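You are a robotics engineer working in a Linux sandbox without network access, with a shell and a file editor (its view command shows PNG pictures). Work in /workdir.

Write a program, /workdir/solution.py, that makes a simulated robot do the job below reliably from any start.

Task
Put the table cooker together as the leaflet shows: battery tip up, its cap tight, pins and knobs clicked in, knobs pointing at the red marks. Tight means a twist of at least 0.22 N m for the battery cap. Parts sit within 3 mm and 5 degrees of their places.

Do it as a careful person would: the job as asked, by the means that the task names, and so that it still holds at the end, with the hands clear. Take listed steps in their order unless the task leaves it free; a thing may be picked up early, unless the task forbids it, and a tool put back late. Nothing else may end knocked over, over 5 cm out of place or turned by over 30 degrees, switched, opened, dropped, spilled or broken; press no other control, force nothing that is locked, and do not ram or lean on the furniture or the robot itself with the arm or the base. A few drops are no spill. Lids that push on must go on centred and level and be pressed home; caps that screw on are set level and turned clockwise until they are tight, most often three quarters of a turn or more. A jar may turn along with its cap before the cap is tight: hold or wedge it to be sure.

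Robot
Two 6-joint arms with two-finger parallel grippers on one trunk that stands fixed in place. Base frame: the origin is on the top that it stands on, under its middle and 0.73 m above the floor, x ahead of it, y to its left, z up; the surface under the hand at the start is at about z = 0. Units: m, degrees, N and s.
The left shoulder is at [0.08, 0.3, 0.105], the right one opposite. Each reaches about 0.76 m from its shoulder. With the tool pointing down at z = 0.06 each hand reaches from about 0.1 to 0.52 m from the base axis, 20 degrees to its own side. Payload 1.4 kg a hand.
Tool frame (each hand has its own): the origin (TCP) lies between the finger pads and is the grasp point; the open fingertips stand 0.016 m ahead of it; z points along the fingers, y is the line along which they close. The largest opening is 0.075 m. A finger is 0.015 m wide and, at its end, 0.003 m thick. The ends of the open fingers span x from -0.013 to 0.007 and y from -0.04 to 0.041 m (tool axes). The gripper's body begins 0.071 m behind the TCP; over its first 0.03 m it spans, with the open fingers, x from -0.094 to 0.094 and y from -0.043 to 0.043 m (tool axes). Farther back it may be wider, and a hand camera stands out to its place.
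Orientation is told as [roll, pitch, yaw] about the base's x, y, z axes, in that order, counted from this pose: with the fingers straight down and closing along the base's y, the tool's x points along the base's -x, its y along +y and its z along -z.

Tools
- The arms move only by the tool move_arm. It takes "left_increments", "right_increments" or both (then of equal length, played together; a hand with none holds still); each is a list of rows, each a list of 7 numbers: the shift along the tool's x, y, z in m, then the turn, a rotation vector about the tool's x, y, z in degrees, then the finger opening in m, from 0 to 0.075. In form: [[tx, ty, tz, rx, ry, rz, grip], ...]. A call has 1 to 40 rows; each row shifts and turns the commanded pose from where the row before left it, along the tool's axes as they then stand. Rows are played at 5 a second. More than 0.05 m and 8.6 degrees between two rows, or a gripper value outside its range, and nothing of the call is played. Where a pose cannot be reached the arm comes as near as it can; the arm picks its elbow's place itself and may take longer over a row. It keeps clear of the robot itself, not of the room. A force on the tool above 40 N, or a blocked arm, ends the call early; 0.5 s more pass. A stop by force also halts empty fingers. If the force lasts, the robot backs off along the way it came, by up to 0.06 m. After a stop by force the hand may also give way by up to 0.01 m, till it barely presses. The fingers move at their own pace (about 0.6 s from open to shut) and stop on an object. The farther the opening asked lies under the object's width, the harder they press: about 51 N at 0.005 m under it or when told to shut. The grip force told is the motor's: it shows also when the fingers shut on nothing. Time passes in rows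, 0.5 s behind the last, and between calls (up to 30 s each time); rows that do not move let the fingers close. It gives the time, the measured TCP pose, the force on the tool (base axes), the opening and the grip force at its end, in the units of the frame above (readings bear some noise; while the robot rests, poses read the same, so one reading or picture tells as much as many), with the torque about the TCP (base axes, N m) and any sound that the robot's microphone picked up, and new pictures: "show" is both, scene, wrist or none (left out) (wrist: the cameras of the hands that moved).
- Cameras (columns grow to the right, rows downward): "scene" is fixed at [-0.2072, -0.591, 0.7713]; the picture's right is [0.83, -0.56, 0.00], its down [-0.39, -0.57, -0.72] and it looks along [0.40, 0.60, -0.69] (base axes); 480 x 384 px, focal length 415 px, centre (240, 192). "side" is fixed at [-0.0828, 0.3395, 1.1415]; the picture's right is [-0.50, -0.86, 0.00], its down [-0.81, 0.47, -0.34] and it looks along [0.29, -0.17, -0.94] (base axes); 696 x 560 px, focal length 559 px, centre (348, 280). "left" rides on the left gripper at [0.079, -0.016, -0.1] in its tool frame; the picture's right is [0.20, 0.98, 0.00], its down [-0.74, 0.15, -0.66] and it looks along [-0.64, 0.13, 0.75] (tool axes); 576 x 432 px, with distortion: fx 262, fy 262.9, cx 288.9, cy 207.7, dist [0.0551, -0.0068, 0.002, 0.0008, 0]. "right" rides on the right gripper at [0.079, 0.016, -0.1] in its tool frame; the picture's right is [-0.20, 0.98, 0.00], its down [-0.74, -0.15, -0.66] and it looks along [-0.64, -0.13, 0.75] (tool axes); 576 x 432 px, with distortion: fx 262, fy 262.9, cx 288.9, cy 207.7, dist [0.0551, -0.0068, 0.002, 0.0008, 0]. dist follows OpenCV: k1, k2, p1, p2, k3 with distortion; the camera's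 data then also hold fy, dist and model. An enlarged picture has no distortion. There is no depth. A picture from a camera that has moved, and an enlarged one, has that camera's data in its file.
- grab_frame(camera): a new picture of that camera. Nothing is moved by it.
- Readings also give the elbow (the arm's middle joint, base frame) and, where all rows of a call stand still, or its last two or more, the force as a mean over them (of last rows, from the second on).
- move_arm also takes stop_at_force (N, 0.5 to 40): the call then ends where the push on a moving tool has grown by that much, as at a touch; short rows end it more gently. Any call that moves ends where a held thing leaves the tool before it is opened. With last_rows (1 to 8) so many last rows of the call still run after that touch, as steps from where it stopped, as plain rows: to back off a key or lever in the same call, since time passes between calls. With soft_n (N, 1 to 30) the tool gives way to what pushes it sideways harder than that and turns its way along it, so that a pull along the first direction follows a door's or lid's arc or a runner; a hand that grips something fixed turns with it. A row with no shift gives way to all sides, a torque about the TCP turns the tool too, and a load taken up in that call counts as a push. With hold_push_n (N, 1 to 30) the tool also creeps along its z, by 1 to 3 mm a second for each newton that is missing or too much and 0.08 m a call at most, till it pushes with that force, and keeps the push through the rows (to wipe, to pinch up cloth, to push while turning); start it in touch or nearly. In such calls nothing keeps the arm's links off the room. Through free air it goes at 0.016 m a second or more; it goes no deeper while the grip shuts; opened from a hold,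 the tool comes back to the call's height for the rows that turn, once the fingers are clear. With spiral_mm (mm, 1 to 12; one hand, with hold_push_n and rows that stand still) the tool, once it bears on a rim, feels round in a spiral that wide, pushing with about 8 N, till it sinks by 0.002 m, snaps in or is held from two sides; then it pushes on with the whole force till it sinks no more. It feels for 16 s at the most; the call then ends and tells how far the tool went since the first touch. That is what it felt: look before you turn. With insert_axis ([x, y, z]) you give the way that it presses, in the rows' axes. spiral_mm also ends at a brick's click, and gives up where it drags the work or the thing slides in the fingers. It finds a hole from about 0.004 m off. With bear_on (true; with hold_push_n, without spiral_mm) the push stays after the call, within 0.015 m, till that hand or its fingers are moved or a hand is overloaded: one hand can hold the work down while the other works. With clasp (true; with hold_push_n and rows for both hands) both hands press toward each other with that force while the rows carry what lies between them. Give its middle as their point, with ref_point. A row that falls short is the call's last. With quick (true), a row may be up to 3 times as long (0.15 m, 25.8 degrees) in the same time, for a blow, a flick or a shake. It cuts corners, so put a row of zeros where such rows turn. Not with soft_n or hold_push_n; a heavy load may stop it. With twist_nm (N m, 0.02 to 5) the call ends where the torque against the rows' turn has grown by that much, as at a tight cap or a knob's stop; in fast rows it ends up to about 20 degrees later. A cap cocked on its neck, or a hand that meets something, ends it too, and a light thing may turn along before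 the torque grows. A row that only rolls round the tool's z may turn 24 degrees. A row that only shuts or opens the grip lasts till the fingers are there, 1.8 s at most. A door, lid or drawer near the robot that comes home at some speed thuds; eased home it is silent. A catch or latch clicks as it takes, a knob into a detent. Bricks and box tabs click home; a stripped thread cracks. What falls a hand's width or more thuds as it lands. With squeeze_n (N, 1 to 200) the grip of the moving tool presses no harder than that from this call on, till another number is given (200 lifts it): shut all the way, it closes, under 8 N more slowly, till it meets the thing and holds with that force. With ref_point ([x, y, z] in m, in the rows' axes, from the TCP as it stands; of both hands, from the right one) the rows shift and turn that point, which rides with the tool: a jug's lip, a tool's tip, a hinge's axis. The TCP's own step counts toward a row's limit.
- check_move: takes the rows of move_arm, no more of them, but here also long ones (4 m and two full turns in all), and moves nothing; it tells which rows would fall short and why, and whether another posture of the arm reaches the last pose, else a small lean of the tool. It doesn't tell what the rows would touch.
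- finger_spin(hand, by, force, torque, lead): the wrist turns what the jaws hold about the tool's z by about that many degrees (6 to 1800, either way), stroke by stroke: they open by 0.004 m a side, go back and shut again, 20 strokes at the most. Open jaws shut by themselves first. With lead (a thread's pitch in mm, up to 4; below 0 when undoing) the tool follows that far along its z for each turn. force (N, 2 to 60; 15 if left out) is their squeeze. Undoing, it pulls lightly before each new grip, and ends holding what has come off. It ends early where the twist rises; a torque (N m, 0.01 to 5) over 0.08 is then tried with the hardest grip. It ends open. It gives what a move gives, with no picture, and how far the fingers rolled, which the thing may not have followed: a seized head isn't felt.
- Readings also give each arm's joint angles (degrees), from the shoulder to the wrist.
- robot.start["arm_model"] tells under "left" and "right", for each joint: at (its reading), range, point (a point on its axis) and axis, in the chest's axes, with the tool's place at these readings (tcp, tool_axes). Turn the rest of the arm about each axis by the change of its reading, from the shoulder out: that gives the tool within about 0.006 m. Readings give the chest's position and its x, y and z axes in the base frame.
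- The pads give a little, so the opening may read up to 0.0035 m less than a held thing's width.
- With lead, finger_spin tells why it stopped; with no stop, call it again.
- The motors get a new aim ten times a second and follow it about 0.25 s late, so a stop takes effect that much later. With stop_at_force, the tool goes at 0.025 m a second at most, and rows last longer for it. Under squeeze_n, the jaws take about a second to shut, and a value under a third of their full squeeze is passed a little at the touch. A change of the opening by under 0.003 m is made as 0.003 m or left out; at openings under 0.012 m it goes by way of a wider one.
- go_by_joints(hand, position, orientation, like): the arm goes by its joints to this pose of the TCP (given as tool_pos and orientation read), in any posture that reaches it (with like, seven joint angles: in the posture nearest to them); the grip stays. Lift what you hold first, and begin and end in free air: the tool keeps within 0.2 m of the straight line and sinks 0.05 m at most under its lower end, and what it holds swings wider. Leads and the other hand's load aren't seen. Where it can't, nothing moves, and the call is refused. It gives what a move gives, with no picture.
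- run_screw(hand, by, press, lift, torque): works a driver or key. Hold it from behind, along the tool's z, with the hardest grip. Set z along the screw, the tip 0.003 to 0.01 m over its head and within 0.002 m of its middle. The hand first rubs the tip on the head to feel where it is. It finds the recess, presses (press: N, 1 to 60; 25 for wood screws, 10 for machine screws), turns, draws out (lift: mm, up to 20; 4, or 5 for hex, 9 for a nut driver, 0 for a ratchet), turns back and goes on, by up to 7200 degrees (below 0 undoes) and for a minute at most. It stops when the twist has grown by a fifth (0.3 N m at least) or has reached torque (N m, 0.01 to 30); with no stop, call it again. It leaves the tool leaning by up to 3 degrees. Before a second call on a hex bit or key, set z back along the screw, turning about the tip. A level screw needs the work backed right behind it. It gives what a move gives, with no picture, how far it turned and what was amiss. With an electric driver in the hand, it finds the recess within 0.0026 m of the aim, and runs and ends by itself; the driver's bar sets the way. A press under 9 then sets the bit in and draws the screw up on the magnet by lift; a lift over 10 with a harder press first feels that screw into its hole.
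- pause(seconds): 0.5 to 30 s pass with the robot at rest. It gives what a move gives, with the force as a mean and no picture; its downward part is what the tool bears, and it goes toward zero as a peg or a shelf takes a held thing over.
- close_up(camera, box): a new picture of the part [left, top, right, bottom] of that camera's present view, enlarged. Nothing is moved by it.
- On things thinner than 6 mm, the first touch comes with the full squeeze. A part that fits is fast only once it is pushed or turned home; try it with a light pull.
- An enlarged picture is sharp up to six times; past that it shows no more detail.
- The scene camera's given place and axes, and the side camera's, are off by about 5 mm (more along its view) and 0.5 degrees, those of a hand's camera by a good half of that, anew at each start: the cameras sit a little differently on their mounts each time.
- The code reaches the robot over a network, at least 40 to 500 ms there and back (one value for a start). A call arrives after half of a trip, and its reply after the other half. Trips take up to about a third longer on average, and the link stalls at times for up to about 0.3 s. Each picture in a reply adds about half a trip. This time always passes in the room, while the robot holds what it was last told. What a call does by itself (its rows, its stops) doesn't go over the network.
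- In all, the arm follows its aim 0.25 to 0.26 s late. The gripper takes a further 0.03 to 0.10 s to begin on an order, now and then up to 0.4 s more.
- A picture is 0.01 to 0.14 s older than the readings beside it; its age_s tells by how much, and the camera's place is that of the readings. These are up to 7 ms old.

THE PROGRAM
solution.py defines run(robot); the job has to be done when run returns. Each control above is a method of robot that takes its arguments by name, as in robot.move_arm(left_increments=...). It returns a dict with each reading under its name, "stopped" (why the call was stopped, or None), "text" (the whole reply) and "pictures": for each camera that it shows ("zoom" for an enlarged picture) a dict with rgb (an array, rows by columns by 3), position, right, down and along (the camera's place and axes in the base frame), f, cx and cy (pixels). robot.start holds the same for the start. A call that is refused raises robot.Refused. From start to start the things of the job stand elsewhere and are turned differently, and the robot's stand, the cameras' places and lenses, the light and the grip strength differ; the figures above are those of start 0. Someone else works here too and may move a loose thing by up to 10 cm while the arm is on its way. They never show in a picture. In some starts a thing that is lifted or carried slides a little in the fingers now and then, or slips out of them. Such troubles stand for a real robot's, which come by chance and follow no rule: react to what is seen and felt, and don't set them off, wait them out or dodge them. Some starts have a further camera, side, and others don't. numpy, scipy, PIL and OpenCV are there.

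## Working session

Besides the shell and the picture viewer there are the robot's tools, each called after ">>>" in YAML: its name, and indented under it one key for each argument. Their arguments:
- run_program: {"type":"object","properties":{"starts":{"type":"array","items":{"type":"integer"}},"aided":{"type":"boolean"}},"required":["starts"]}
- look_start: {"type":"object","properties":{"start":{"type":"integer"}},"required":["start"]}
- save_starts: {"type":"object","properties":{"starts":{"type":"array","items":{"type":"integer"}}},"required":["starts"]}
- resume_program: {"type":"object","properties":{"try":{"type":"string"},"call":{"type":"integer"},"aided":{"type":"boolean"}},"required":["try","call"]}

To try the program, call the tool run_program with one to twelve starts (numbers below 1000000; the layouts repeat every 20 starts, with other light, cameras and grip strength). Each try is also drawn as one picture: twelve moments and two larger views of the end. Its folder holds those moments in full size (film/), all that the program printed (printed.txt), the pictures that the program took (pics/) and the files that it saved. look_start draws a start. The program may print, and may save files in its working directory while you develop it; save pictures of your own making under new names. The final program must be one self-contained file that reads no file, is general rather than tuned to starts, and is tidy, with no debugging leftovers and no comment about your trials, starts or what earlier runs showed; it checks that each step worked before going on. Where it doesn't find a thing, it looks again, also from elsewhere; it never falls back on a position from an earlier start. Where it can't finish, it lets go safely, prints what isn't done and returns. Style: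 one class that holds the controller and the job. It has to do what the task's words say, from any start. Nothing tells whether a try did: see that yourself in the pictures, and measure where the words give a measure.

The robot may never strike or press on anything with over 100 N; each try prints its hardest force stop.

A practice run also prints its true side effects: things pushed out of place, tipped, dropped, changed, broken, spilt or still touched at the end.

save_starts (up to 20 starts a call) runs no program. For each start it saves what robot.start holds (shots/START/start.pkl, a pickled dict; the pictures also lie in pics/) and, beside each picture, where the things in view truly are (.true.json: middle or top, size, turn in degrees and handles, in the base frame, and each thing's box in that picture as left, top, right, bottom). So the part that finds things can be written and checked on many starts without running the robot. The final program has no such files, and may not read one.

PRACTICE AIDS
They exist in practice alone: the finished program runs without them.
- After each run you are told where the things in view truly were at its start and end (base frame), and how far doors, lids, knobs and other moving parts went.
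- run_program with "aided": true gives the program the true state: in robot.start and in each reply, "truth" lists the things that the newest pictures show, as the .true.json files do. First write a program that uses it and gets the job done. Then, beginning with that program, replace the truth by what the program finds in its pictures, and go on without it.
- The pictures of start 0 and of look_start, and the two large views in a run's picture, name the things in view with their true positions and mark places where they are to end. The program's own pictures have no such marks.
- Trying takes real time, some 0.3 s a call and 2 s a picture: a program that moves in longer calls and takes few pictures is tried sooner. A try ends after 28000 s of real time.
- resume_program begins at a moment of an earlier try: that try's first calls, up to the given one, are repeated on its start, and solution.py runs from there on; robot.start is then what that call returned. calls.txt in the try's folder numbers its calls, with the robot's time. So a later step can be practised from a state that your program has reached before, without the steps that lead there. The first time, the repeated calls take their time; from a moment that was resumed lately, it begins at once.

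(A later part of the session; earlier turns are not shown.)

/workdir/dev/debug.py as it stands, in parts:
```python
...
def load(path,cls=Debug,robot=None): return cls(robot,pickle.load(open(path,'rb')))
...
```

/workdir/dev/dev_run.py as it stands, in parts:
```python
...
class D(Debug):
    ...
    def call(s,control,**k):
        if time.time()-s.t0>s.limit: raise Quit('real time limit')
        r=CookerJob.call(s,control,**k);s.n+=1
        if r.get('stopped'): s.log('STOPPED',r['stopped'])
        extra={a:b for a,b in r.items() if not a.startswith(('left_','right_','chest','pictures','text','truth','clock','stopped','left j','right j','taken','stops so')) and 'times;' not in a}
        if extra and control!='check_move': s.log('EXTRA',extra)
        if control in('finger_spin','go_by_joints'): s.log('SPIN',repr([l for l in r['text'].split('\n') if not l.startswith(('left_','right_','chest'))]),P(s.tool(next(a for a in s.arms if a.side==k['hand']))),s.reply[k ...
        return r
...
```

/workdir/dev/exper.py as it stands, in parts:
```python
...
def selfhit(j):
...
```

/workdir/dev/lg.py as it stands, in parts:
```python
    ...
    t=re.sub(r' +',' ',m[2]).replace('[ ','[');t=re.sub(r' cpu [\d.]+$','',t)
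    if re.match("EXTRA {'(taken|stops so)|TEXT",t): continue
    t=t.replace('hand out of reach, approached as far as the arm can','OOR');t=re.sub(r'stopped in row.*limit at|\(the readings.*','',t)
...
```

>>> run_program:
  starts: [45,48,51,52,53,54]

```text
start 45: the program ran to its end; ended at 495 s after 176 calls; force stops 0; side effects: none; picture: runs/017_start45/film.png
truly, at the start (base frame, m): table cooker middle [0.376, 0.13, 0.044], turned -93.0 degrees; drip pan middle [0.281, -0.106, 0.009], turned -89.0 degrees; burner head middle [0.165, 0.408, 0.01], turned 95.0 degrees; inner flame crown middle [0.039, -0.112, 0.011], turned 16.0 degrees; brass flame ring middle [0.33, 0.454, 0.006], turned 125.0 degrees; flame ring cover middle [0.453, 0.432, 0.006], turned -112.0 degrees; crown cover middle [0.627, -0.256, 0.007], turned -34.0 degrees; wind guard middle [0.464, -0.141, 0.011], turned 4.0 degrees; pot rest middle [0.453, 0.329, 0.032], turned -90.0 degrees; pot rest middle [0.415, 0.329, 0.032], turned -90.0 degrees; pot rest middle [0.377, 0.329, 0.032], turned -90.0 degrees; pot rest middle [0.339, 0.329, 0.032], turned -90.0 degrees; battery middle [0.568, -0.265, 0.031], turned -9.0 degrees; knob collar middle [0.151, -0.294, 0.004], turned -68.0 degrees; knob collar middle [0.197, 0.027, 0.004], turned 0.0 degrees; spark plug middle [0.452, 0.426, 0.008], turned -59.0 degrees
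truly, at the end (base frame, m): table cooker middle [0.376, 0.13, 0.044], turned -93.0 degrees; drip pan middle [0.281, -0.106, 0.009], turned -89.0 degrees; burner head middle [0.165, 0.408, 0.01], turned 95.0 degrees; inner flame crown middle [0.039, -0.112, 0.011], turned 16.0 degrees; brass flame ring middle [0.33, 0.454, 0.006], turned 125.0 degrees; flame ring cover middle [0.453, 0.432, 0.006], turned -112.0 degrees; crown cover middle [0.627, -0.256, 0.007], turned -34.0 degrees; wind guard middle [0.464, -0.141, 0.011], turned 4.0 degrees; pot rest middle [0.453, 0.329, 0.032], turned -90.0 degrees; pot rest middle [0.415, 0.329, 0.032], turned -90.0 degrees; pot rest middle [0.377, 0.329, 0.032], turned -90.0 degrees; pot rest middle [0.339, 0.329, 0.032], turned -90.0 degrees; battery middle [0.427, 0.033, 0.045], turned -12.0 degrees; knob collar middle [0.151, -0.294, 0.004], turned -68.0 degrees; knob collar middle [0.197, 0.027, 0.004], turned 0.0 degrees; battery cap middle [0.434, -0.295, 0.009], turned 167.0 degrees
done: [13]

start 48: the program ran to its end; ended at 751 s after 276 calls; force stops 0; side effects: ck bezel1 is still touched; picture: runs/017_start48/film.png
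truly, at the start (base frame, m): table cooker middle [0.348, 0.117, 0.044], turned -87.0 degrees; drip pan middle [0.196, -0.142, 0.009], turned -90.0 degrees; burner head middle [0.206, 0.374, 0.01], turned 74.0 degrees; inner flame crown middle [0.482, -0.293, 0.011], turned -118.0 degrees; brass flame ring middle [0.326, 0.468, 0.006], turned -73.0 degrees; flame ring cover middle [0.461, 0.459, 0.006], turned -118.0 degrees; crown cover middle [0.539, -0.254, 0.007], turned -125.0 degrees; wind guard middle [0.554, -0.131, 0.011], turned 11.0 degrees; pot rest middle [0.48, 0.326, 0.032], turned -96.0 degrees; pot rest middle [0.443, 0.33, 0.032], turned -96.0 degrees; pot rest middle [0.405, 0.334, 0.032], turned -96.0 degrees; pot rest middle [0.367, 0.339, 0.032], turned -96.0 degrees; battery middle [0.461, -0.365, 0.031], turned 112.0 degrees; knob collar middle [0.231, -0.322, 0.004], turned -26.0 degrees; knob collar middle [0.369, -0.392, 0.004], turned -153.0 degrees; spark plug middle [0.374, 0.503, 0.006], turned -72.0 degrees
truly, at the end (base frame, m): table cooker middle [0.348, 0.117, 0.044], turned -87.0 degrees; drip pan middle [0.196, -0.142, 0.009], turned -90.0 degrees; burner head middle [0.206, 0.374, 0.01], turned 74.0 degrees; inner flame crown middle [0.482, -0.293, 0.011], turned -118.0 degrees; brass flame ring middle [0.326, 0.468, 0.006], turned -73.0 degrees; flame ring cover middle [0.461, 0.459, 0.006], turned -118.0 degrees; crown cover middle [0.539, -0.254, 0.007], turned -125.0 degrees; wind guard middle [0.554, -0.131, 0.011], turned 11.0 degrees; pot rest middle [0.48, 0.326, 0.032], turned -96.0 degrees; pot rest middle [0.405, 0.334, 0.032], turned -96.0 degrees; pot rest middle [0.367, 0.339, 0.032], turned -96.0 degrees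; battery middle [0.461, -0.365, 0.031], turned 112.0 degrees; knob collar middle [0.336, 0.021, 0.06], turned -4.0 degrees; knob collar middle [0.281, 0.021, 0.064], turned -140.0 degrees; spark plug middle [0.374, 0.503, 0.006], turned -72.0 degrees; flame sensor middle [0.483, 0.447, 0.018], turned -88.0 degrees
"/workdir/dev/dev_run.py", line 33, in call
    if time.time()-s.t0>s.limit: raise Quit('real time limit')
                                 ^^^^^^^^^^^^^^^^^^^^^^^^^^^^^
dev_run.Quit: real time limit

done: [15]

start 51: the program ran to its end; ended at 786 s after 344 calls; force stops 1, the hardest at 40 N; side effects: none; picture: runs/017_start51/film.png
truly, at the start (base frame, m): table cooker middle [0.329, 0.13, 0.044], turned -85.0 degrees; drip pan middle [0.251, -0.131, 0.009], turned -91.0 degrees; burner head middle [0.294, 0.486, 0.01], turned 173.0 degrees; inner flame crown middle [0.299, -0.405, 0.011], turned 111.0 degrees; brass flame ring middle [0.378, 0.512, 0.006], turned -93.0 degrees; flame ring cover middle [0.388, 0.414, 0.006], turned 122.0 degrees; crown cover middle [0.461, -0.273, 0.007], turned 44.0 degrees; wind guard middle [0.503, -0.134, 0.011], turned 77.0 degrees; pot rest middle [0.453, 0.329, 0.032], turned -90.0 degrees; pot rest middle [0.415, 0.329, 0.032], turned -90.0 degrees; pot rest middle [0.377, 0.329, 0.032], turned -90.0 degrees; pot rest middle [0.339, 0.329, 0.032], turned -90.0 degrees; battery middle [0.434, -0.365, 0.031], turned -17.0 degrees; knob collar middle [0.115, -0.176, 0.004], turned -28.0 degrees; knob collar middle [0.276, -0.322, 0.004], turned 163.0 degrees; spark plug middle [0.496, 0.18, 0.006], turned -150.0 degrees
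truly, at the end (base frame, m): table cooker middle [0.316, 0.097, 0.044], turned -81.0 degrees; drip pan middle [0.251, -0.131, 0.009], turned -91.0 degrees; burner head middle [0.294, 0.486, 0.01], turned 173.0 degrees; inner flame crown middle [0.299, -0.405, 0.011], turned 111.0 degrees; brass flame ring middle [0.378, 0.512, 0.006], turned -93.0 degrees; flame ring cover middle [0.388, 0.414, 0.006], turned 122.0 degrees; crown cover middle [0.458, -0.298, 0.007], turned 86.0 degrees; wind guard middle [0.503, -0.136, 0.011], turned 77.0 degrees; pot rest middle [0.453, 0.329, 0.032], turned -90.0 degrees; pot rest middle [0.415, 0.329, 0.032], turned -90.0 degrees; pot rest middle [0.377, 0.329, 0.032], turned -90.0 degrees; pot rest middle [0.339, 0.329, 0.032], turned -90.0 degrees; battery middle [0.434, -0.365, 0.031], turned -17.0 degrees; knob collar middle [0.115, -0.176, 0.004], turned -28.0 degrees; knob collar middle [0.276, -0.322, 0.004], turned 163.0 degrees; spark plug middle [0.306, 0.114, 0.067], turned 83.0 degrees
done: []

start 52: the program ran to its end; ended at 712 s after 259 calls; force stops 0; side effects: ck cap is still touched; picture: runs/017_start52/film.png
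truly, at the start (base frame, m): table cooker middle [0.288, 0.116, 0.044], turned -90.0 degrees; drip pan middle [0.289, -0.123, 0.009], turned -89.0 degrees; burner head middle [0.33, 0.517, 0.01], turned 168.0 degrees; inner flame crown middle [0.151, -0.206, 0.011], turned 87.0 degrees; brass flame ring middle [0.184, 0.49, 0.006], turned 136.0 degrees; flame ring cover middle [0.38, 0.404, 0.006], turned 180.0 degrees; crown cover middle [0.393, -0.397, 0.007], turned 110.0 degrees; wind guard middle [0.463, -0.125, 0.011], turned -90.0 degrees; pot rest middle [0.485, 0.316, 0.032], turned -90.0 degrees; pot rest middle [0.447, 0.316, 0.032], turned -90.0 degrees; pot rest middle [0.409, 0.316, 0.032], turned -90.0 degrees; pot rest middle [0.371, 0.316, 0.032], turned -90.0 degrees; battery middle [0.584, -0.293, 0.031], turned -142.0 degrees; knob collar middle [0.105, -0.059, 0.004], turned 21.0 degrees; knob collar middle [0.37, -0.251, 0.004], turned -113.0 degrees; spark plug middle [0.222, 0.334, 0.006], turned 35.0 degrees
truly, at the end (base frame, m): table cooker middle [0.288, 0.115, 0.044], turned -90.0 degrees; drip pan middle [0.289, -0.123, 0.009], turned -89.0 degrees; burner head middle [0.33, 0.517, 0.01], turned 168.0 degrees; inner flame crown middle [0.151, -0.206, 0.011], turned 87.0 degrees; brass flame ring middle [0.184, 0.49, 0.006], turned 136.0 degrees; flame ring cover middle [0.38, 0.404, 0.006], turned 180.0 degrees; crown cover middle [0.393, -0.397, 0.007], turned 110.0 degrees; wind guard middle [0.463, -0.125, 0.011], turned -90.0 degrees; pot rest middle [0.485, 0.316, 0.032], turned -90.0 degrees; pot rest middle [0.447, 0.316, 0.032], turned -90.0 degrees; pot rest middle [0.409, 0.316, 0.032], turned -90.0 degrees; battery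 middle [0.343, 0.02, 0.045], turned -83.0 degrees; knob collar middle [0.105, -0.059, 0.004], turned 21.0 degrees; knob collar middle [0.37, -0.251, 0.004], turned -113.0 degrees; spark plug middle [0.222, 0.334, 0.006], turned 35.0 degrees; flame sensor middle [0.255, 0.468, 0.006], turned 99.0 degrees
"/workdir/dev/dev_run.py", line 33, in call
    if time.time()-s.t0>s.limit: raise Quit('real time limit')
                                 ^^^^^^^^^^^^^^^^^^^^^^^^^^^^^
dev_run.Quit: real time limit

done: [13]

start 53: the program ran to its end; ended at 788 s after 294 calls; force stops 0; side effects: ck timer is still touched; picture: runs/017_start53/film.png
truly, at the start (base frame, m): table cooker middle [0.366, 0.319, 0.044], turned -86.0 degrees; drip pan middle [0.296, 0.076, 0.009], turned -91.0 degrees; burner head middle [0.147, 0.479, 0.01], turned 52.0 degrees; inner flame crown middle [0.277, -0.052, 0.011], turned 115.0 degrees; brass flame ring middle [0.383, 0.651, 0.006], turned 112.0 degrees; flame ring cover middle [0.521, 0.691, 0.006], turned -26.0 degrees; crown cover middle [0.442, -0.068, 0.007], turned -53.0 degrees; wind guard middle [0.514, 0.064, 0.011], turned -99.0 degrees; pot rest middle [0.457, 0.568, 0.032], turned -81.0 degrees; pot rest middle [0.419, 0.563, 0.032], turned -81.0 degrees; pot rest middle [0.382, 0.557, 0.032], turned -81.0 degrees; pot rest middle [0.344, 0.551, 0.032], turned -81.0 degrees; battery middle [0.541, -0.186, 0.031], turned -124.0 degrees; knob collar middle [0.258, -0.177, 0.004], turned -98.0 degrees; knob collar middle [0.349, -0.07, 0.004], turned 70.0 degrees; spark plug middle [0.208, 0.641, 0.006], turned -119.0 degrees
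truly, at the end (base frame, m): table cooker middle [0.366, 0.318, 0.044], turned -86.0 degrees; drip pan middle [0.296, 0.076, 0.009], turned -91.0 degrees; burner head middle [0.147, 0.479, 0.01], turned 52.0 degrees; inner flame crown middle [0.277, -0.052, 0.011], turned 115.0 degrees; brass flame ring middle [0.383, 0.651, 0.006], turned 112.0 degrees; flame ring cover middle [0.521, 0.691, 0.006], turned -26.0 degrees; crown cover middle [0.442, -0.068, 0.007], turned -53.0 degrees; wind guard middle [0.514, 0.064, 0.011], turned -99.0 degrees; pot rest middle [0.457, 0.568, 0.032], turned -81.0 degrees; pot rest middle [0.419, 0.563, 0.032], turned -81.0 degrees; pot rest middle [0.382, 0.557, 0.032], turned -81.0 degrees; pot rest middle [0.344, 0.551, 0.032], turned -81.0 degrees; battery middle [0.541, -0.186, 0.031], turned -124.0 degrees; knob collar middle [0.258, -0.177, 0.004], turned -98.0 degrees; knob collar middle [0.349, -0.07, 0.004], turned 70.0 degrees; spark plug middle [0.328, 0.332, 0.08], turned 135.0 degrees
"/workdir/dev/dev_run.py", line 33, in call
    if time.time()-s.t0>s.limit: raise Quit('real time limit')
                                 ^^^^^^^^^^^^^^^^^^^^^^^^^^^^^
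dev_run.Quit: real time limit

done: [1, 2]

start 54: the program ran to its end; ended at 929 s after 438 calls; force stops 0; side effects: ck gas is still touched; picture: runs/017_start54/film.png
truly, at the start (base frame, m): table cooker middle [0.273, 0.116, 0.044], turned -95.0 degrees; drip pan middle [0.287, -0.14, 0.009], turned -91.0 degrees; burner head middle [0.163, 0.411, 0.01], turned 8.0 degrees; inner flame crown middle [0.375, -0.396, 0.011], turned 153.0 degrees; brass flame ring middle [0.354, 0.457, 0.006], turned -81.0 degrees; flame ring cover middle [0.466, 0.445, 0.006], turned -86.0 degrees; crown cover middle [0.474, -0.277, 0.007], turned 68.0 degrees; wind guard middle [0.462, -0.128, 0.011], turned -82.0 degrees; pot rest middle [0.431, 0.329, 0.032], turned -92.0 degrees; pot rest middle [0.393, 0.331, 0.032], turned -92.0 degrees; pot rest middle [0.355, 0.332, 0.032], turned -92.0 degrees; pot rest middle [0.317, 0.334, 0.032], turned -92.0 degrees; battery middle [0.471, -0.357, 0.031], turned 135.0 degrees; knob collar middle [0.193, -0.288, 0.004], turned 169.0 degrees; knob collar middle [0.227, -0.38, 0.004], turned -135.0 degrees; spark plug middle [0.264, 0.413, 0.006], turned 137.0 degrees
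truly, at the end (base frame, m): table cooker middle [0.273, 0.116, 0.044], turned -95.0 degrees; drip pan middle [0.287, -0.14, 0.009], turned -91.0 degrees; burner head middle [0.163, 0.411, 0.01], turned 8.0 degrees; inner flame crown middle [0.375, -0.396, 0.011], turned 153.0 degrees; brass flame ring middle [0.354, 0.457, 0.006], turned -81.0 degrees; flame ring cover middle [0.466, 0.445, 0.006], turned -86.0 degrees; crown cover middle [0.474, -0.277, 0.007], turned 68.0 degrees; wind guard middle [0.462, -0.128, 0.011], turned -82.0 degrees; pot rest middle [0.431, 0.329, 0.032], turned -92.0 degrees; pot rest middle [0.393, 0.331, 0.032], turned -92.0 degrees; pot rest middle [0.355, 0.332, 0.032], turned -92.0 degrees; pot rest middle [0.317, 0.334, 0.032], turned -92.0 degrees; battery middle [0.471, -0.357, 0.031], turned 135.0 degrees; knob collar middle [0.193, -0.288, 0.004], turned 169.0 degrees; knob collar middle [0.227, -0.38, 0.004], turned -135.0 degrees; spark plug middle [0.264, 0.413, 0.006], turned 137.0 degrees
"/workdir/dev/dev_run.py", line 33, in call
    if time.time()-s.t0>s.limit: raise Quit('real time limit')
                                 ^^^^^^^^^^^^^^^^^^^^^^^^^^^^^
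dev_run.Quit: real time limit

done: []
```

```bash
cd /workdir/dev; for s in 45 48 51 52 53 54; do echo "== $s $(grep CHECKPOINT ../runs/017_start$s/log.txt | awk '{printf "%s:%s r%s c%s; ",$1,$3,$5,$7}')"; python lg.py 017_start$s | cut -c1-1500; done
```

```text
== 45 91:survey r260 c66; 176:13 r549 c74; 176:14 r550 c74; 
44 > search arr(200, 304) list19  | 91 PLAN battery right final=True c3.3 t30 | 119 < feel_round 0.04455 | 132 < feel_round 0.04646 | 140 < check_seat fit(0.59 ) | 140 PLAN battery left final=True c3.0 t20 | 176 < check_seat fit(0.70 ) | 176 PLAN cap NONE | 
== 48 101:survey r299 c76; 130:15 r372 c82; 
45 > search arr(200, 304) list19  | 101 PLAN collar right final=True c1.6 t10 | 124 < feel_round -3.039e-05 | 130 < check_seat fit(0.83 ) | 130 PLAN collar right final=True c1.5 t10 | 158 < feel_round 0.003812 | 170 < feel_round 0.004585 | 180 < feel_round 0.004256 | 182 ! insert: ('the collar does not go in') | 193 PLAN collar right final=True c1.5 t10 | 218 < feel_round 0.003841 | 230 < feel_round 0.004329 | 241 < feel_round 0.003928 | 243 ! insert: ('the collar does not go in') | 254 PLAN collar left final=True c1.5 t0 | 276 ! feel_round: Quit('real time limit') | 
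== 51 95:survey r265 c69; 253:01 r702 c93; 344:02 r1042 c115; 
1 EXTRA {'head pan, tilt': [4.7, 58.7]} | 2 EXTRA {'head pan, tilt': [4.7, 58.7]} | 5 EXTRA {'head pan, tilt': [4.7, 58.7]} | 8 EXTRA {'head pan, tilt': [4.7, 58.7]} | 9 EXTRA {'head pan, tilt': [4.7, 58.7]} | 12 EXTRA {'head pan, tilt': [4.7, 58.7]} | 13 EXTRA {'head pan, tilt': [4.7, 58.7]} | 16 EXTRA {'head pan, tilt': [4.7, 58.7]} | 19 EXTRA {'head pan, tilt': [4.7, 58.7]} | 20 EXTRA {'head pan, tilt': [4.7, 58.7]} | 23 EXTRA {'head pan, tilt': [4.7, 58.7]} | 26 EXTRA {'head pan, tilt': [4.7, 58.7]} | 27 EXTRA {'head pan, tilt': [4.7, 58.7]} | 30 EXTRA {'head pan, tilt': [4.7, 58.7]} | 33 EXTRA {'head pan, tilt': [4.7, 58.7]} | 36 EXTRA {'head pan, tilt': [4.7, 58.7]} | 37 EXTRA {'head pan, tilt': [4.7, 58.7]} | 40 EXTRA {'head pan, tilt': [4.7, 58.7]} | 43 EXTRA {'head pan, tilt': [4.7, 58.7]} | 44 EXTRA {'head pan, tilt': [4.7, 58.7]} | 46 > search arr(200, 304) list19  | 47 EXTRA {'head pan, tilt': [4.7, 58.7]} | 62 EXTRA {'head pan, tilt': [4.7, 58.7]} | 68 EXTRA {'head pan, tilt': [4.7, 58.7]} | 73 EXTRA {'head pan, tilt': [4.7, 58.7]} | 74 EXTRA {'head pan, tilt': [4.7, 58.7]} | 80 EXTRA {'head pan, tilt': [4.7, 58.7]} | 83 EXTRA {'head pan, tilt': [4.7, 58.7]} | 84 EXTRA {'head pan, tilt': [4.7, 58.7]} | 87 EXTRA {'head pan, tilt': [4.7, 58.7]} | 89 EXTRA {'head pan, tilt': [4.7, 58.7]} | 93 EXTRA {'head pan, tilt': [4.7, 58.7]} | 95 PLAN copper pin left final=False c5.3 t120 | 96 EXTRA {'head pan, tilt': [4.7, 58.7]} | 97 EXTRA {'head pan, tilt': [4.7, 58.7]} | 99
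== 52 81:survey r240 c62; 117:13 r333 c65; 
43 > search arr(200, 304) list19  | 81 PLAN battery right final=True c3.3 t30 | 109 < feel_round 0.02989 | 117 < check_seat fit(0.58 ) | 117 PLAN cap right final=True c1.3 t0 | 146 < feel_round 0.01121 | 159 < feel_round 0.01073 | 168 < feel_round 0.01101 | 170 ! insert: ('the cap does not go in') | 181 PLAN cap left final=True c0.8 t0 | 210 < feel_round 0.01157 | 223 < feel_round 0.009935 | 233 < feel_round 0.0114 | 235 ! insert: ('the cap does not go in') | 247 PLAN cap left final=True c0.7 t0 | 259 ! insert: Quit('real time limit') | 
== 53 84:survey r237 c62; 227:02 r836 c87; 278:01 r1031 c92; 
44 > search arr(200, 304) list19  | 84 PLAN white pin left final=False c4.1 t105 | 106 PLAN white pin left final=True c4.0 t-45 | 135 < feel_round 0.009744 | 147 < feel_round 0.009368 | 160 < feel_round 0.009023 | 162 ! insert: ('the white pin does not go in') | 174 PLAN white pin left final=True c4.0 t-45 | 205 < feel_round 0.009268 | 218 EXTRA {'heard': 'snap'} | 227 < check_seat fit(0.75 ) | 227 PLAN copper pin left final=True c3.1 t-55 | 252 < feel_round 0.008981 | 265 < feel_round 0.009231 | 278 < check_seat fit(0.90 ) | 278 PLAN red knob left final=True c1.5 t-20 | 294 ! put: Quit('real time limit') | 
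== 54 119:survey r355 c85; 
44 > search arr(200, 304) list19  | 339 PLAN black knob right final=True c0.2 t10 | 368 < feel_round 0.01974 | 381 < feel_round 0.01999 | 394 < feel_round 0.02028 | 396 ! insert: ('the black knob does not go in') | 407 PLAN black knob left final=True c0.1 t0 | 438 EXTRA {'heard': 'snap'} | 438 ! press: Quit('real time limit') | 
```

```bash
cd /workdir/dev; sed -i "s/EXTRA {'(taken|stops so)|TEXT/EXTRA {'(taken|stops so|head pan, tilt': .[-0-9., ]*.})|TEXT/" lg.py; sed -i "s/'taken','stops so'/'taken','stops so','head pan'/" dev_run.py; python lg.py 017_start51 | cut -c1-1200; python lg.py 017_start53 106 227 -v | cut -c1-170
```

```text
46 > search arr(200, 304) list19  | 95 PLAN copper pin left final=False c5.3 t120 | 115 EXTRA {'left OOR': "row 2 (row 2: the arm would meet the robot's body; short by 0.003 m and 1.0 degrees)", 'head pan, tilt': [4.7, 58.7]} | 116 EXTRA {'left OOR': "row 1 (row 1: the arm would meet the robot's body; short by 0.01 m and 2.0 degrees)", 'head pan, tilt': [4.7, 58.7]} | 119 PLAN copper pin right final=True c2.7 t-50 | 134 EXTRA {'right OOR': 'row 2 (row 2: the arm would meet the other arm; short by 0.004 m and 0.0 degrees)', 'head pan, tilt': [4.7, 58.7]} | 135 EXTRA {'right OOR': 'row 1 (row 1: the arm would meet the other arm; short by 0.017 m and 2.0 degrees)', 'head pan, tilt': [4.7, 58.7]} | 136 EXTRA {'right OOR': 'row 1 (row 1: the arm would meet the other arm; short by 0.016 m and 2.0 degrees)', 'head pan, tilt': [4.7, 58.7]} | 139 EXTRA {'right OOR': 'row 2 (row 2: the arm would meet the other arm; short by 0.029 m and 4.0 degrees)', 'head pan, tilt': [4.7, 58.7]} | 140 EXTRA {'right OOR': 'row 1 (row 1: the arm would meet the other arm; short by 0.025 m and 4.0 degrees)', 'head pan, tilt': [4.7, 58.7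]} | 141 EXTRA {'right OOR': 'row 1 (row 1: the arm would meet the other ar
106 PLAN white pin left final=True c4.0 t-45 [236.4 -34.0 5.5 yaw -43.4 tilt 90.0] -> [328.6 335.4 62.0 yaw 143.7 tilt 0.0]
109 match white pin v109 merit 0.79 score 0.85
109 < sight_part [240.4 -33.6 7.5 yaw -160.1 tilt 89.3]
111 settle x2 [-0.67 -0.72 0.73 0.16 -0.28 -0.28]
112 settle x1 [0.21 0.64 -0.09 -0.1 -0.2 0.08]
113 match white pin v113 merit 0.72 score 0.83
113 < sight_part [239.2 -33.9 8.4 yaw -160.1 tilt 89.3]
115 settle x2 [-0.29 -0.07 -0.4 0.36 -0.02 -0.15]
116 grip 0.0 9.5 59.2
118 match white pin v118 merit 0.72 score 0.87
118 load change [0.04 0.1 0.56 -0.1 -0.2 -0. ] vs plan (tool) [0.07 -0.04 -0.83] opening 9.5
118 < pick True
120 match white pin v120 merit 0.66 score 0.85
120 load change [-0. 0.03 0.48 0.29 0.18 -0. ] vs plan (tool) [0.41 -0. -1.17] opening 9.5
121 < sight_seat [327.3 336.1 62.4 yaw 144.0 tilt 0.1]
122 lower 27.0 -> 23.5 [3.17 1.15 23.55 0.28 -1.02 0.01] F [0.8, -0.6, -0.4]
124 settle x2 [-1.23 0.05 1.75 -0.11 0.51 -0.13]
125 match white pin v125 merit 0.67 score 0.86
125 load change [-0. -0.02 0.02 -0. 0.01 -0. ] vs plan (tool) [0.43 -0.02 -1.18] opening 9.5
126 < sight_seat [327.6 334.9 61.8 yaw 143.6 tilt 0.1]
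131 settle x5 [0.64 0.08 -0.69 0.28 -0.15 0.3 ]
132 lower 4.0 -> 9.2 [-1.92 0.06 9.24 -0.13 1.45 -0.27] F [-1.0, -1.7, 1.6]
135 < feel_round 0.009744
136 lower 1.7 -> 9.4 [-3.85 0.71 9.4 0.02 1.52 -0.31] F [-0.6, -0.5, 3.5]
136 > touch_up left -0.0004046 
137 settle x1 [0.45 -2.99 1.53 -0.51 -0.16 0.07]
138 match white pin v138 merit 0.66 score 0.85
138 load change [0.08 0.04 0.42 0.18 -0.04 0. ] vs plan (tool) [0.43 0.06 -1.19] opening 9.5
139 < sight_seat [327.1 335.8 61.8 yaw 143.8 tilt 0.1]
143 settle x4 [0.08 -0.02 0.83 -0.1 0.13 0.01]
144 lower 4.0 -> 9.3 [-0.8 -2.32 9.28 -1.19 1.04 0.12] F [-2.5, -1.9, 1.4]
147 < feel_round 0.009368
148 lower 1.4 -> 9.2 [-3.31 -0.91 9.21 -0.53 1.76 -0.23] F [-1.0, 0.0, 3.3]
148 > touch_up left -0.0002163 
149 settle x1 [-0.62 -2.45 2.15 -0.71 -0.22 -0.04]
150 match white pin v150 merit 0.65 score 0.84
150 load change [0.04 -0.07 0.25 -0.09 -0.04 0. ] vs plan (tool) [0.44 0.01 -1.22] opening 9.5
151 < sight_seat [327.3 336.2 62.2 yaw 143.9 tilt 0.1]
156 settle x5 [-0.83 1.7 -0.19 -0.04 0.11 -0.15]
157 lower 4.0 -> 8.7 [-1.88 -1.2 8.68 -0.66 0.67 -0.17] F [-0.1, 1.9, 1.7]
160 < feel_round 0.009023
161 lower 1.0 -> 9.1 [-3.72 -1.7 9.09 -0.51 1.26 -0.33] F [0.8, 3.6, 2.5]
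161 > touch_up left -9.094e-05 
162 settle x1 [1.18 -1.22 0.12 -0.16 -0.38 0.12]
162 ! insert: RuntimeError('the white pin does not go in')
162 ! put: RuntimeError('the white pin does not go in')
162 ! advance: RuntimeError('the white pin does not go in')
162 > recover 
167 match white pin v167 merit 0.67 score 0.87
167 load change [0.09 -0.01 0.13 0. -0.16 0. ] vs plan (tool) [0.41 0.01 -1.3 ] opening 9.5
169 settle x2 [4.11 3.49 -1.13 0.31 -0.28 -0.06]
170 lower 6.0 -> 7.4 [7.44 -0.56 -0.23 -0.23 -0.31 0.32] F [-1.3, 6.6, -1.5]
171 lower 2.0 -> 7.5 [7.53 2.2 -1.88 0.24 -0.52 0.25] F [0.3, -1.3, 0.5]
173 grip 18.0 17.3 0.0
174 < recover None
174 PLAN white pin left final=True c4.0 t-45 [198.7 -295.1 5.5 yaw -123.4 tilt 90.0] -> [328.6 335.4 62.0 yaw 143.7 tilt 0.0]
176 match white pin v176 merit 0.62 score 0.80
176 < sight_part [199.8 -298.9 12.4 yaw 119.9 tilt 90.5]
178 settle x2 [-6.59 -1.15 -8.21 -0.04 -0.78 -0.31]
179 settle x1 [2.31 0.04 2. 0.07 0.21 0.07]
180 match white pin v180 merit 0.64 score 0.83
180 < sight_part [199.0 -297.7 13.2 yaw 119.9 tilt 90.4]
183 settle x3 [-1.93 0.38 0.41 -0.12 0.3 0.05]
184 grip 0.0 9.5 59.3
186 match white pin v186 merit 0.68 score 0.88
186 load change [-1.19 0.03 0.53 0.18 0.07 -0. ] vs plan (tool) [-0.57 0.08 0.93] opening 9.5
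186 < pick True
189 match white pin v189 merit 0.65 score 0.84
189 load change [-0.01 -0.1 0.44 -0.11 0.19 -0. ] vs plan (tool) [-0.25 -0.02 0.62] opening 9.5
190 < sight_seat [327.1 336.0 62.2 yaw 144.0 tilt 0.1]
191 lower 27.0 -> 27.9 [3.36 -1.38 27.86 0.57 -0.89 -0.16] F [0.6, -1.6, -0.9]
194 settle x3 [-0.63 1.4 0.38 -0.08 -0.04 -0.19]
195 match white pin v195 merit 0.65 score 0.83
195 load change [0.05 -0.06 0.02 -0.13 -0.08 -0. ] vs plan (tool) [-0.27 -0.08 0.57] opening 9.5
196 < sight_seat [327.6 334.8 62.1 yaw 143.6 tilt 0.1]
201 settle x5 [1.21 2.33 -1.38 0.22 -0.24 0. ]
202 lower 4.0 -> 9.0 [-0.22 -2.36 8.98 -0.61 0.59 0.02] F [0.4, 2.6, 2.6]
205 < feel_round 0.009268
206 lower 1.3 -> 9.2 [-2.79 -1.68 9.17 -0.91 1.13 -0.42] F [1.7, 0.1, 2.0]
206 > touch_up left -0.0001727 
207 settle x1 [0.46 -2.3 1.17 -0.57 -0.17 0.16]
208 match white pin v208 merit 0.63 score 0.81
208 load change [-0.03 -0.02 0.11 -0.04 0.07 0. ] vs plan (tool) [-0.27 -0.09 0.65] opening 9.5
209 < sight_seat [327.2 336.2 61.9 yaw 143.9 tilt 0.1]
213 settle x4 [0.19 0.38 -0.04 -0.08 0.03 -0.29]
214 lower 4.0 -> 7.5 [-1.53 -1.6 7.53 -0.73 0.56 0.03] F [-3.0, -2.3, 2.0]
215 lower -0.5 -> 7.3 [-1.84 -1.34 7.31 -0.65 1.26 -0.05] F [-0.3, 2.5, 3.4]
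216 bear (np.int64(8),) F [1.8, 0.0, 5.7] T [-0.07, -0.01, 0.06] at [328.25 338.27 66.88] lead [-1.52 0.59 2.17 0.83 -6.71 -1.46]
217 bear (np.int64(13),) F [2.7, -0.6, 10.0] T [-0.3, -0.23, -0.01] at [327.4 338.32 64.04] lead [-1.07 1.33 2.94 2.53 -11.11 -1.21]
218 EXTRA {'heard': 'snap'}
218 bear (np.int64(18),) F [3.0, 1.1, 12.6] T [-0.18, -0.22, -0.05] at [326.31 338.6 58.2 ] lead [-0.94 1.46 3.87 4.2 -15. -1.23]
219 bear (np.int64(23),) F [0.8, 0.6, 20.1] T [-0.27, -0.28, -0.04] at [324.4 337.43 53.9 ] lead [-1.18 2.28 4.77 4.98 -19.78 -1.18]
220 bear (np.int64(28),) F [-0.2, -0.5, 25.9] T [-0.26, -0.35, -0.09] at [323.99 336.64 52.56] lead [-1.07 3.35 5.91 5.98 -24.18 -1.41]
221 bear (np.int64(33),) F [0.0, 1.1, 31.0] T [-0.33, -0.41, -0.11] at [323.23 337. 51.62] lead [-1.37 4.19 6.86 7.1 -28.41 -1.46]
222 < press -0.0001102
224 grip 18.0 17.3 0.1
226 < sight_seat [327.4 334.6 62.3 yaw 143.6 tilt 0.2]
227 match white pin v227 merit 0.75 score 0.75
227 < check_seat fit(0.75 )
227 > fit_part copper pin[135.5 688.5 5.5 yaw -48.9 tilt 90.0] 
227 PLAN copper pin left final=True c3.1 t-55 [135.5 688.5 5.5 yaw -138.9 tilt 90.0] -> [325.2 387.3 62.0 yaw 123.7 tilt 0.0]
```

View /workdir/runs/017_start51/film.png

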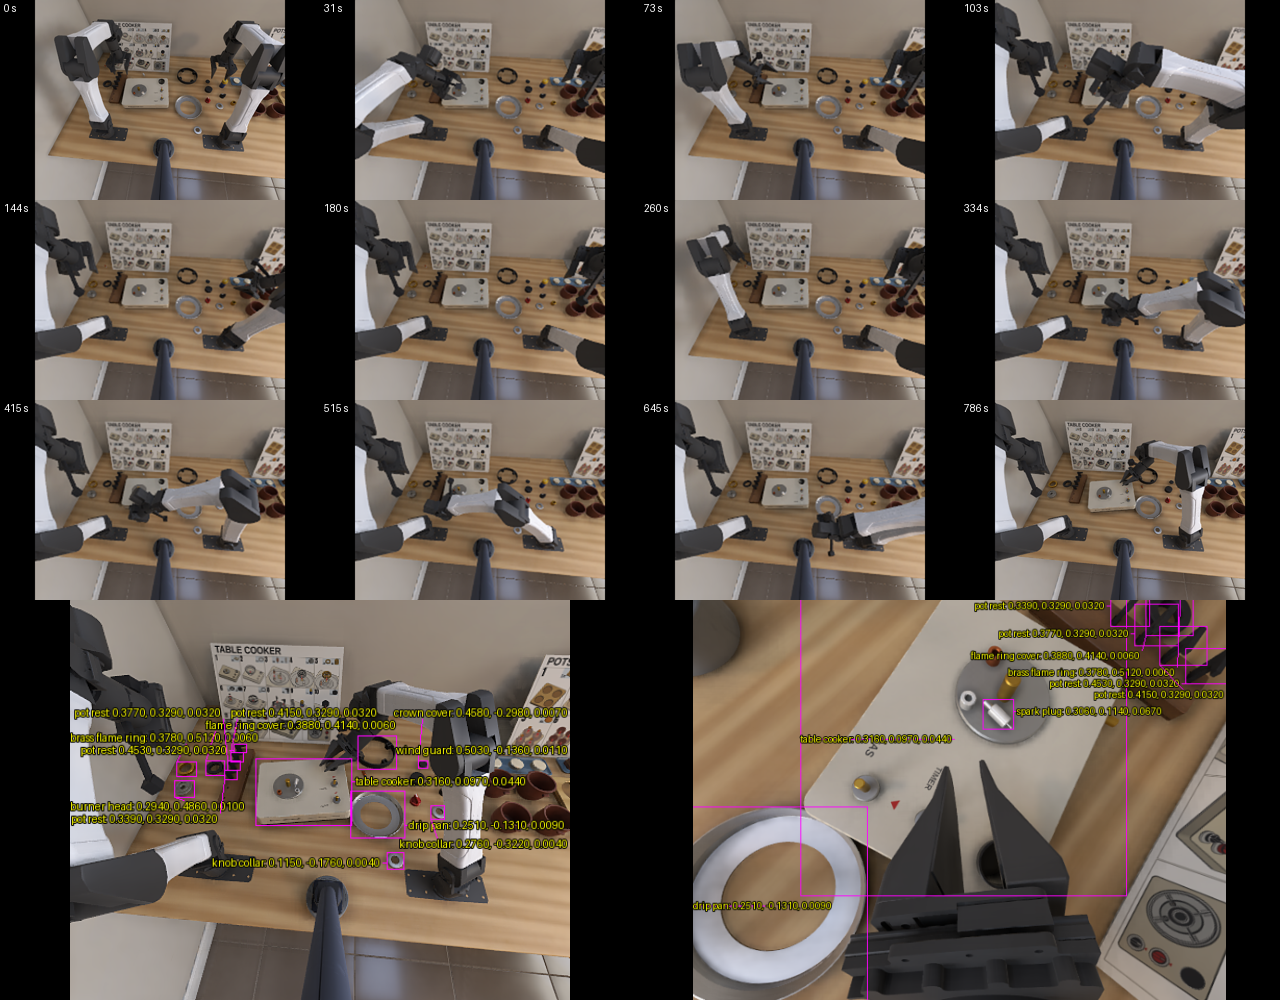

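```bash
cd /workdir/dev; grep -E "POSTURE|DITHER|SPIN" ../runs/017_start54/log.txt | sed -E 's/ +/ /g' | cut -c1-230; python lg.py 017_start54 352 438 -v | grep -v -E "match|sight_seat" | cut -c1-150
```

```text
 282 POSTURE [-15.65 4.82 90.65 43.43 11.19 21.57] [455.4 172.0 200.0 yaw 135.0 tilt 137.2] [0.3 1.07 0.98 0.75 0.8 0.7 ]
 288 DITHER a26 MEAN [-0.44 -0. -1.65 0.03 -0. 0.31 -0.15 0.1 -0.13] SD [1.84 0.71 1.34 0.08 0.24 0.39 0.32 0.11 0.15] 3.0
 294 DITHER a33 MEAN [ 0.71 -0.44 -1.13 0.05 0.17 0.07 -0.21 0.18 -0.07] SD [0.9 0.67 0.85 0.1 0.12 0.2 0.19 0.1 0.07] 3.1
 300 DITHER b MEAN [ 1.13 -0.24 -2.1 0.06 0.37 -0.03 -0.12 0.14 0.06] SD [0.78 0.44 0.75 0.02 0.1 0.09 0.18 0.1 0.11] 3.5
 306 DITHER s MEAN [ 0.36 0.11 -2.53 0.05 0.3 0.07 -0. 0.06 -0. ] SD [0.31 0.51 0.59 0.08 0.1 0.14 0.12 0.09 0.07] 3.3
 307 SPIN ['clock: 539.0'] [453.9 173.6 199.4 yaw 135.3 tilt 137.5] 0.0 [0.0, 0.02, 0.0] [-0.4, 0.2, 0.0]
 310 DITHER resynced b [ 0.19 0.42 -1.98 0.11 0.19 0.11 -0.02 0.13 0.02]
 311 POSTURE [-47.13 -23.46 109.02 80.68 9.08 -82.23] [144.3 104.3 200.0 yaw -146.9 tilt 163.5] [0.3 0.45 0.87 0.75 0.8 0.7 ]
 317 DITHER a26 MEAN [ 0.92 0.14 -0.73 0.15 0.03 0.14 -0.14 -0.08 -0.05] SD [0.84 0.33 0.59 0.19 0.14 0.2 0.23 0.07 0.27] 3.1
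 323 DITHER a33 MEAN [ 1. 0.44 -0.64 0.27 0.15 0.02 0.01 -0.02 0.13] SD [0.74 0.68 0.63 0.19 0.11 0.15 0.13 0.04 0.15] 3.1
 329 DITHER b MEAN [ 0.17 0.11 -0.76 0.11 0.21 0.02 0.07 0.08 0.11] SD [0.72 0.5 0.81 0.2 0.11 0.18 0.08 0.1 0.09] 3.4
 335 DITHER s MEAN [ 0.69 -0.03 -0.09 0.14 0.28 -0.19 0.16 0. -0.02] SD [0.59 0.25 0.59 0.11 0.12 0.08 0.14 0.04 0.13] 3.3
 336 SPIN ['clock: 632.8'] [143.3 104.0 197.5 yaw -146.6 tilt 164.1] 0.0 [-0.01, 0.03, 0.02] [1.0, 0.0, 0.0]
 339 DITHER resynced b [-0.72 0.24 -1.5 -0.12 -0.04 0.33 -0.09 -0.02 -0.06]
353 load change [-0.03 -0.1 0.11 -0.07 -0.14 -0.92] vs plan (tool) [1.8 0.82 -2.01] opening 30.2
355 lower 31.5 -> 29.5 [1.85 -4.86 29.47 -0.81 0.24 -0.26] F [-0.1, -0.4, -1.5]
357 settle x2 [-0.75 0.44 0.06 0.23 -0.07 0.26]
358 load change [-0.02 0. -0.01 -0.02 0.08 0.21] vs plan (tool) [1.8 0.84 -2. ] opening 30.2
364 settle x5 [0.36 -0.74 -3.27 -0.55 0.22 -0.07]
365 lower 8.5 -> 19.4 [0.16 0.6 19.42 0.94 -0.34 -0.13] F [-1.9, -2.0, 9.1]
368 < feel_round 0.01974
369 lower 11.7 -> 19.5 [-0.49 0.82 19.47 0.86 0.1 0.14] F [-2.4, -5.1, 7.3]
369 > touch_up right -0.005976 
370 settle x1 [-2.48 -5.51 7.09 -0.54 -0.09 -0.02]
371 load change [-2.24 -5.36 6.03 -0.13 0.02 -0.09] vs plan (tool) [1.8 0.82 -1.98] opening 30.2
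377 settle x5 [0.19 -0.66 -3.69 -0.52 0.2 -0.06]
378 lower 8.5 -> 19.7 [0.53 0.31 19.68 1.28 -0.44 0.06] F [0.4, 2.6, 15.8]
381 < feel_round 0.01999
382 lower 12.0 -> 19.9 [-0.04 0.51 19.92 1.1 0.03 0.34] F [-0.3, -1.8, 11.2]
383 settle x1 [-1.43 -0.43 1.13 -0.43 -0.23 -0.13]
384 load change [0. -0.01 0.04 -0.08 -0.09 -0.21] vs plan (tool) [1.8 0.82 -2.02] opening 30.2
390 settle x5 [0.15 -0.39 -3.8 -0.66 0.17 -0.03]
391 lower 8.5 -> 20.0 [-0.47 0.35 19.96 1.2 -0.44 0.02] F [-0.6, -1.8, 13.2]
394 < feel_round 0.02028
395 lower 12.3 -> 20.3 [-0.06 0.45 20.26 1.08 -0.5 -0. ] F [-0.4, 1.0, 11.5]
396 settle x1 [-0.11 -0.52 0.93 -0.12 0.21 0.01]
396 ! insert: RuntimeError('the black knob does not go in')
396 ! put: RuntimeError('the black knob does not go in')
396 ! advance: RuntimeError('the black knob does not go in')
396 > recover 
400 load change [0.06 0.31 0.07 1.09 -0.12 0.41] vs plan (tool) [1.47 0.84 -2.03] opening 30.2
402 settle x2 [2.04 11.06 4.91 2.57 -0.27 0.07]
403 lower 6.0 -> 7.6 [-2.19 -10.53 7.6 -2.44 0.35 -0.35] F [-0.3, -1.0, 6.0]
404 lower 2.0 -> 7.1 [-1.7 -9.87 7.14 -1.9 0.07 -0.36] F [-2.2, -4.3, 10.1]
406 grip 37.0 37.2 0.0
407 PLAN black knob left final=True c0.1 t0 [160.0 -100.0 0.0 yaw 0.0 tilt 0.0] -> [192.7 29.8 64.5 yaw -5.6 tilt 0.0]
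411 < sight_part [163.0 -101.2 10.8 yaw -0.8 tilt 0.6]
413 settle x2 [-0.34 3.52 -6.29 -0.7 0.02 0.05]
415 settle x2 [0.58 0.29 -2.68 -0.4 -0.18 -0.14]
416 < sight_part [163.2 -101.7 8.6 yaw -1.1 tilt 0.7]
417 settle x1 [0.66 -0.16 0.55 -0.09 0.01 0.11]
418 grip 0.0 29.8 54.0
420 load change [-1.41 0.42 0.65 -0.03 -0.36 0.72] vs plan (tool) [-0.59 -0.74 -0.1 ] opening 29.8
420 < pick True
422 load change [-0.03 0.02 0.02 -0. 0.14 0.23] vs plan (tool) [-0.62 -0.77 -0.12] opening 29.8
424 lower 31.5 -> 29.5 [-0.45 3.22 29.54 0.66 0.39 0.23] F [0.0, 0.3, -1.1]
425 settle x1 [-0.35 -1.6 -1.84 0.14 0.11 -0.15]
426 load change [0.06 0.05 0.07 0.09 -0.04 -0.1 ] vs plan (tool) [-0.55 -0.8 -0.19] opening 29.8
432 settle x5 [-0.84 0.49 1.41 0.04 0.21 -0.02]
433 lower 8.5 -> 10.7 [0.69 -0.72 10.69 -0.24 -0.26 0.13] F [2.1, -2.1, 0.5]
434 lower 2.7 -> 9.3 [1.06 -0.84 9.3 -0.8 -0.5 0.14] F [-0.2, 0.1, 2.4]
435 bear (np.int64(8),) F [2.5, -1.8, 4.4] T [0.05, 0.03, -0.04] at [192.51 28.87 73.95] lead [-0.05 1.25 1.29 0.93 2.32 -0.24]
436 bear (np.int64(13),) F [2.8, -4.1, 12.0] T [0.07, 0.09, -0.02] at [192.32 28.9 73.15] lead [-0.1 2.18 2.25 1.39 3.68 -0.3 ]
437 bear (np.int64(18),) F [2.4, -1.7, 15.5] T [0.07, 0.05, -0.11] at [191.88 29.26 72.74] lead [-0.14 3.15 3.32 1.45 4.81 -0.24]
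438 EXTRA {'heard': 'snap'}
438 bear (np.int64(23),) F [1.2, -0.5, 19.2] T [0.11, 0.06, 0.02] at [191.56 29.93 71.24] lead [-0.19 4.17 3.96 1.88 5.99 -0.28]
438 ! press: Quit('real time limit')
438 ! insert: Quit('real time limit')
438 ! put: Quit('real time limit')
438 ! advance: Quit('real time limit')
438 ! fit_part: Quit('real time limit')
438 Traceback (most recent call last):
```

```bash
cd /workdir/dev; python - <<'EOF'
import pickle,re,collections
from debug import *
O=pickle.load(open('../runs/017_start54/selfhit.pkl','rb'))
C=collections.Counter(re.sub(r'[\d.]+','#',t)[:150] for Q,t in O)
for k,v in C.most_common(8): print(v,repr(k))
print([t for Q,t in O if 'body' in t][0][:700])
EOF
```

```text
91 'every row is in reach'
8 "left hand would fall short: row # (row #: the arm would meet the robot's body; short by # m and # degrees; no clear posture reaches the last pose from"
8 "left hand would fall short: row #, #, #, #, # (row #: the arm would meet the robot's body; short by # m and # degrees; no clear posture reaches the la"
7 "left hand would fall short: row #, #, #, #, #, #, #, # (row #: the arm would meet the robot's body; short by # m and # degrees; no clear posture reach"
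6 "left hand would fall short: row #, #, #, #, #, #, #, #, #, #, # (row #: the arm would meet the robot's body; short by # m and # degrees; no clear post"
6 "left hand would fall short: row #, #, #, #, #, #, #, #, #, #, #, # (row #: the arm would meet the robot's body; short by # m and # degrees; no clear p"
6 "left hand would fall short: row #, #, #, #, #, #, #, #, # (row #: the arm would meet the robot's body; short by # m and # degrees; no clear posture re"
4 "left hand would fall short: row #, #, #, #, #, #, #, #, #, #, #, #, # (row #: the arm would meet the robot's body; short by # m and # degrees; no clea"
left hand would fall short: row 22, 23, 24, 25 (row 22: the arm would meet the robot's body; short by 0.003 m and 1.0 degrees; another posture of the arm reaches the last pose)
```

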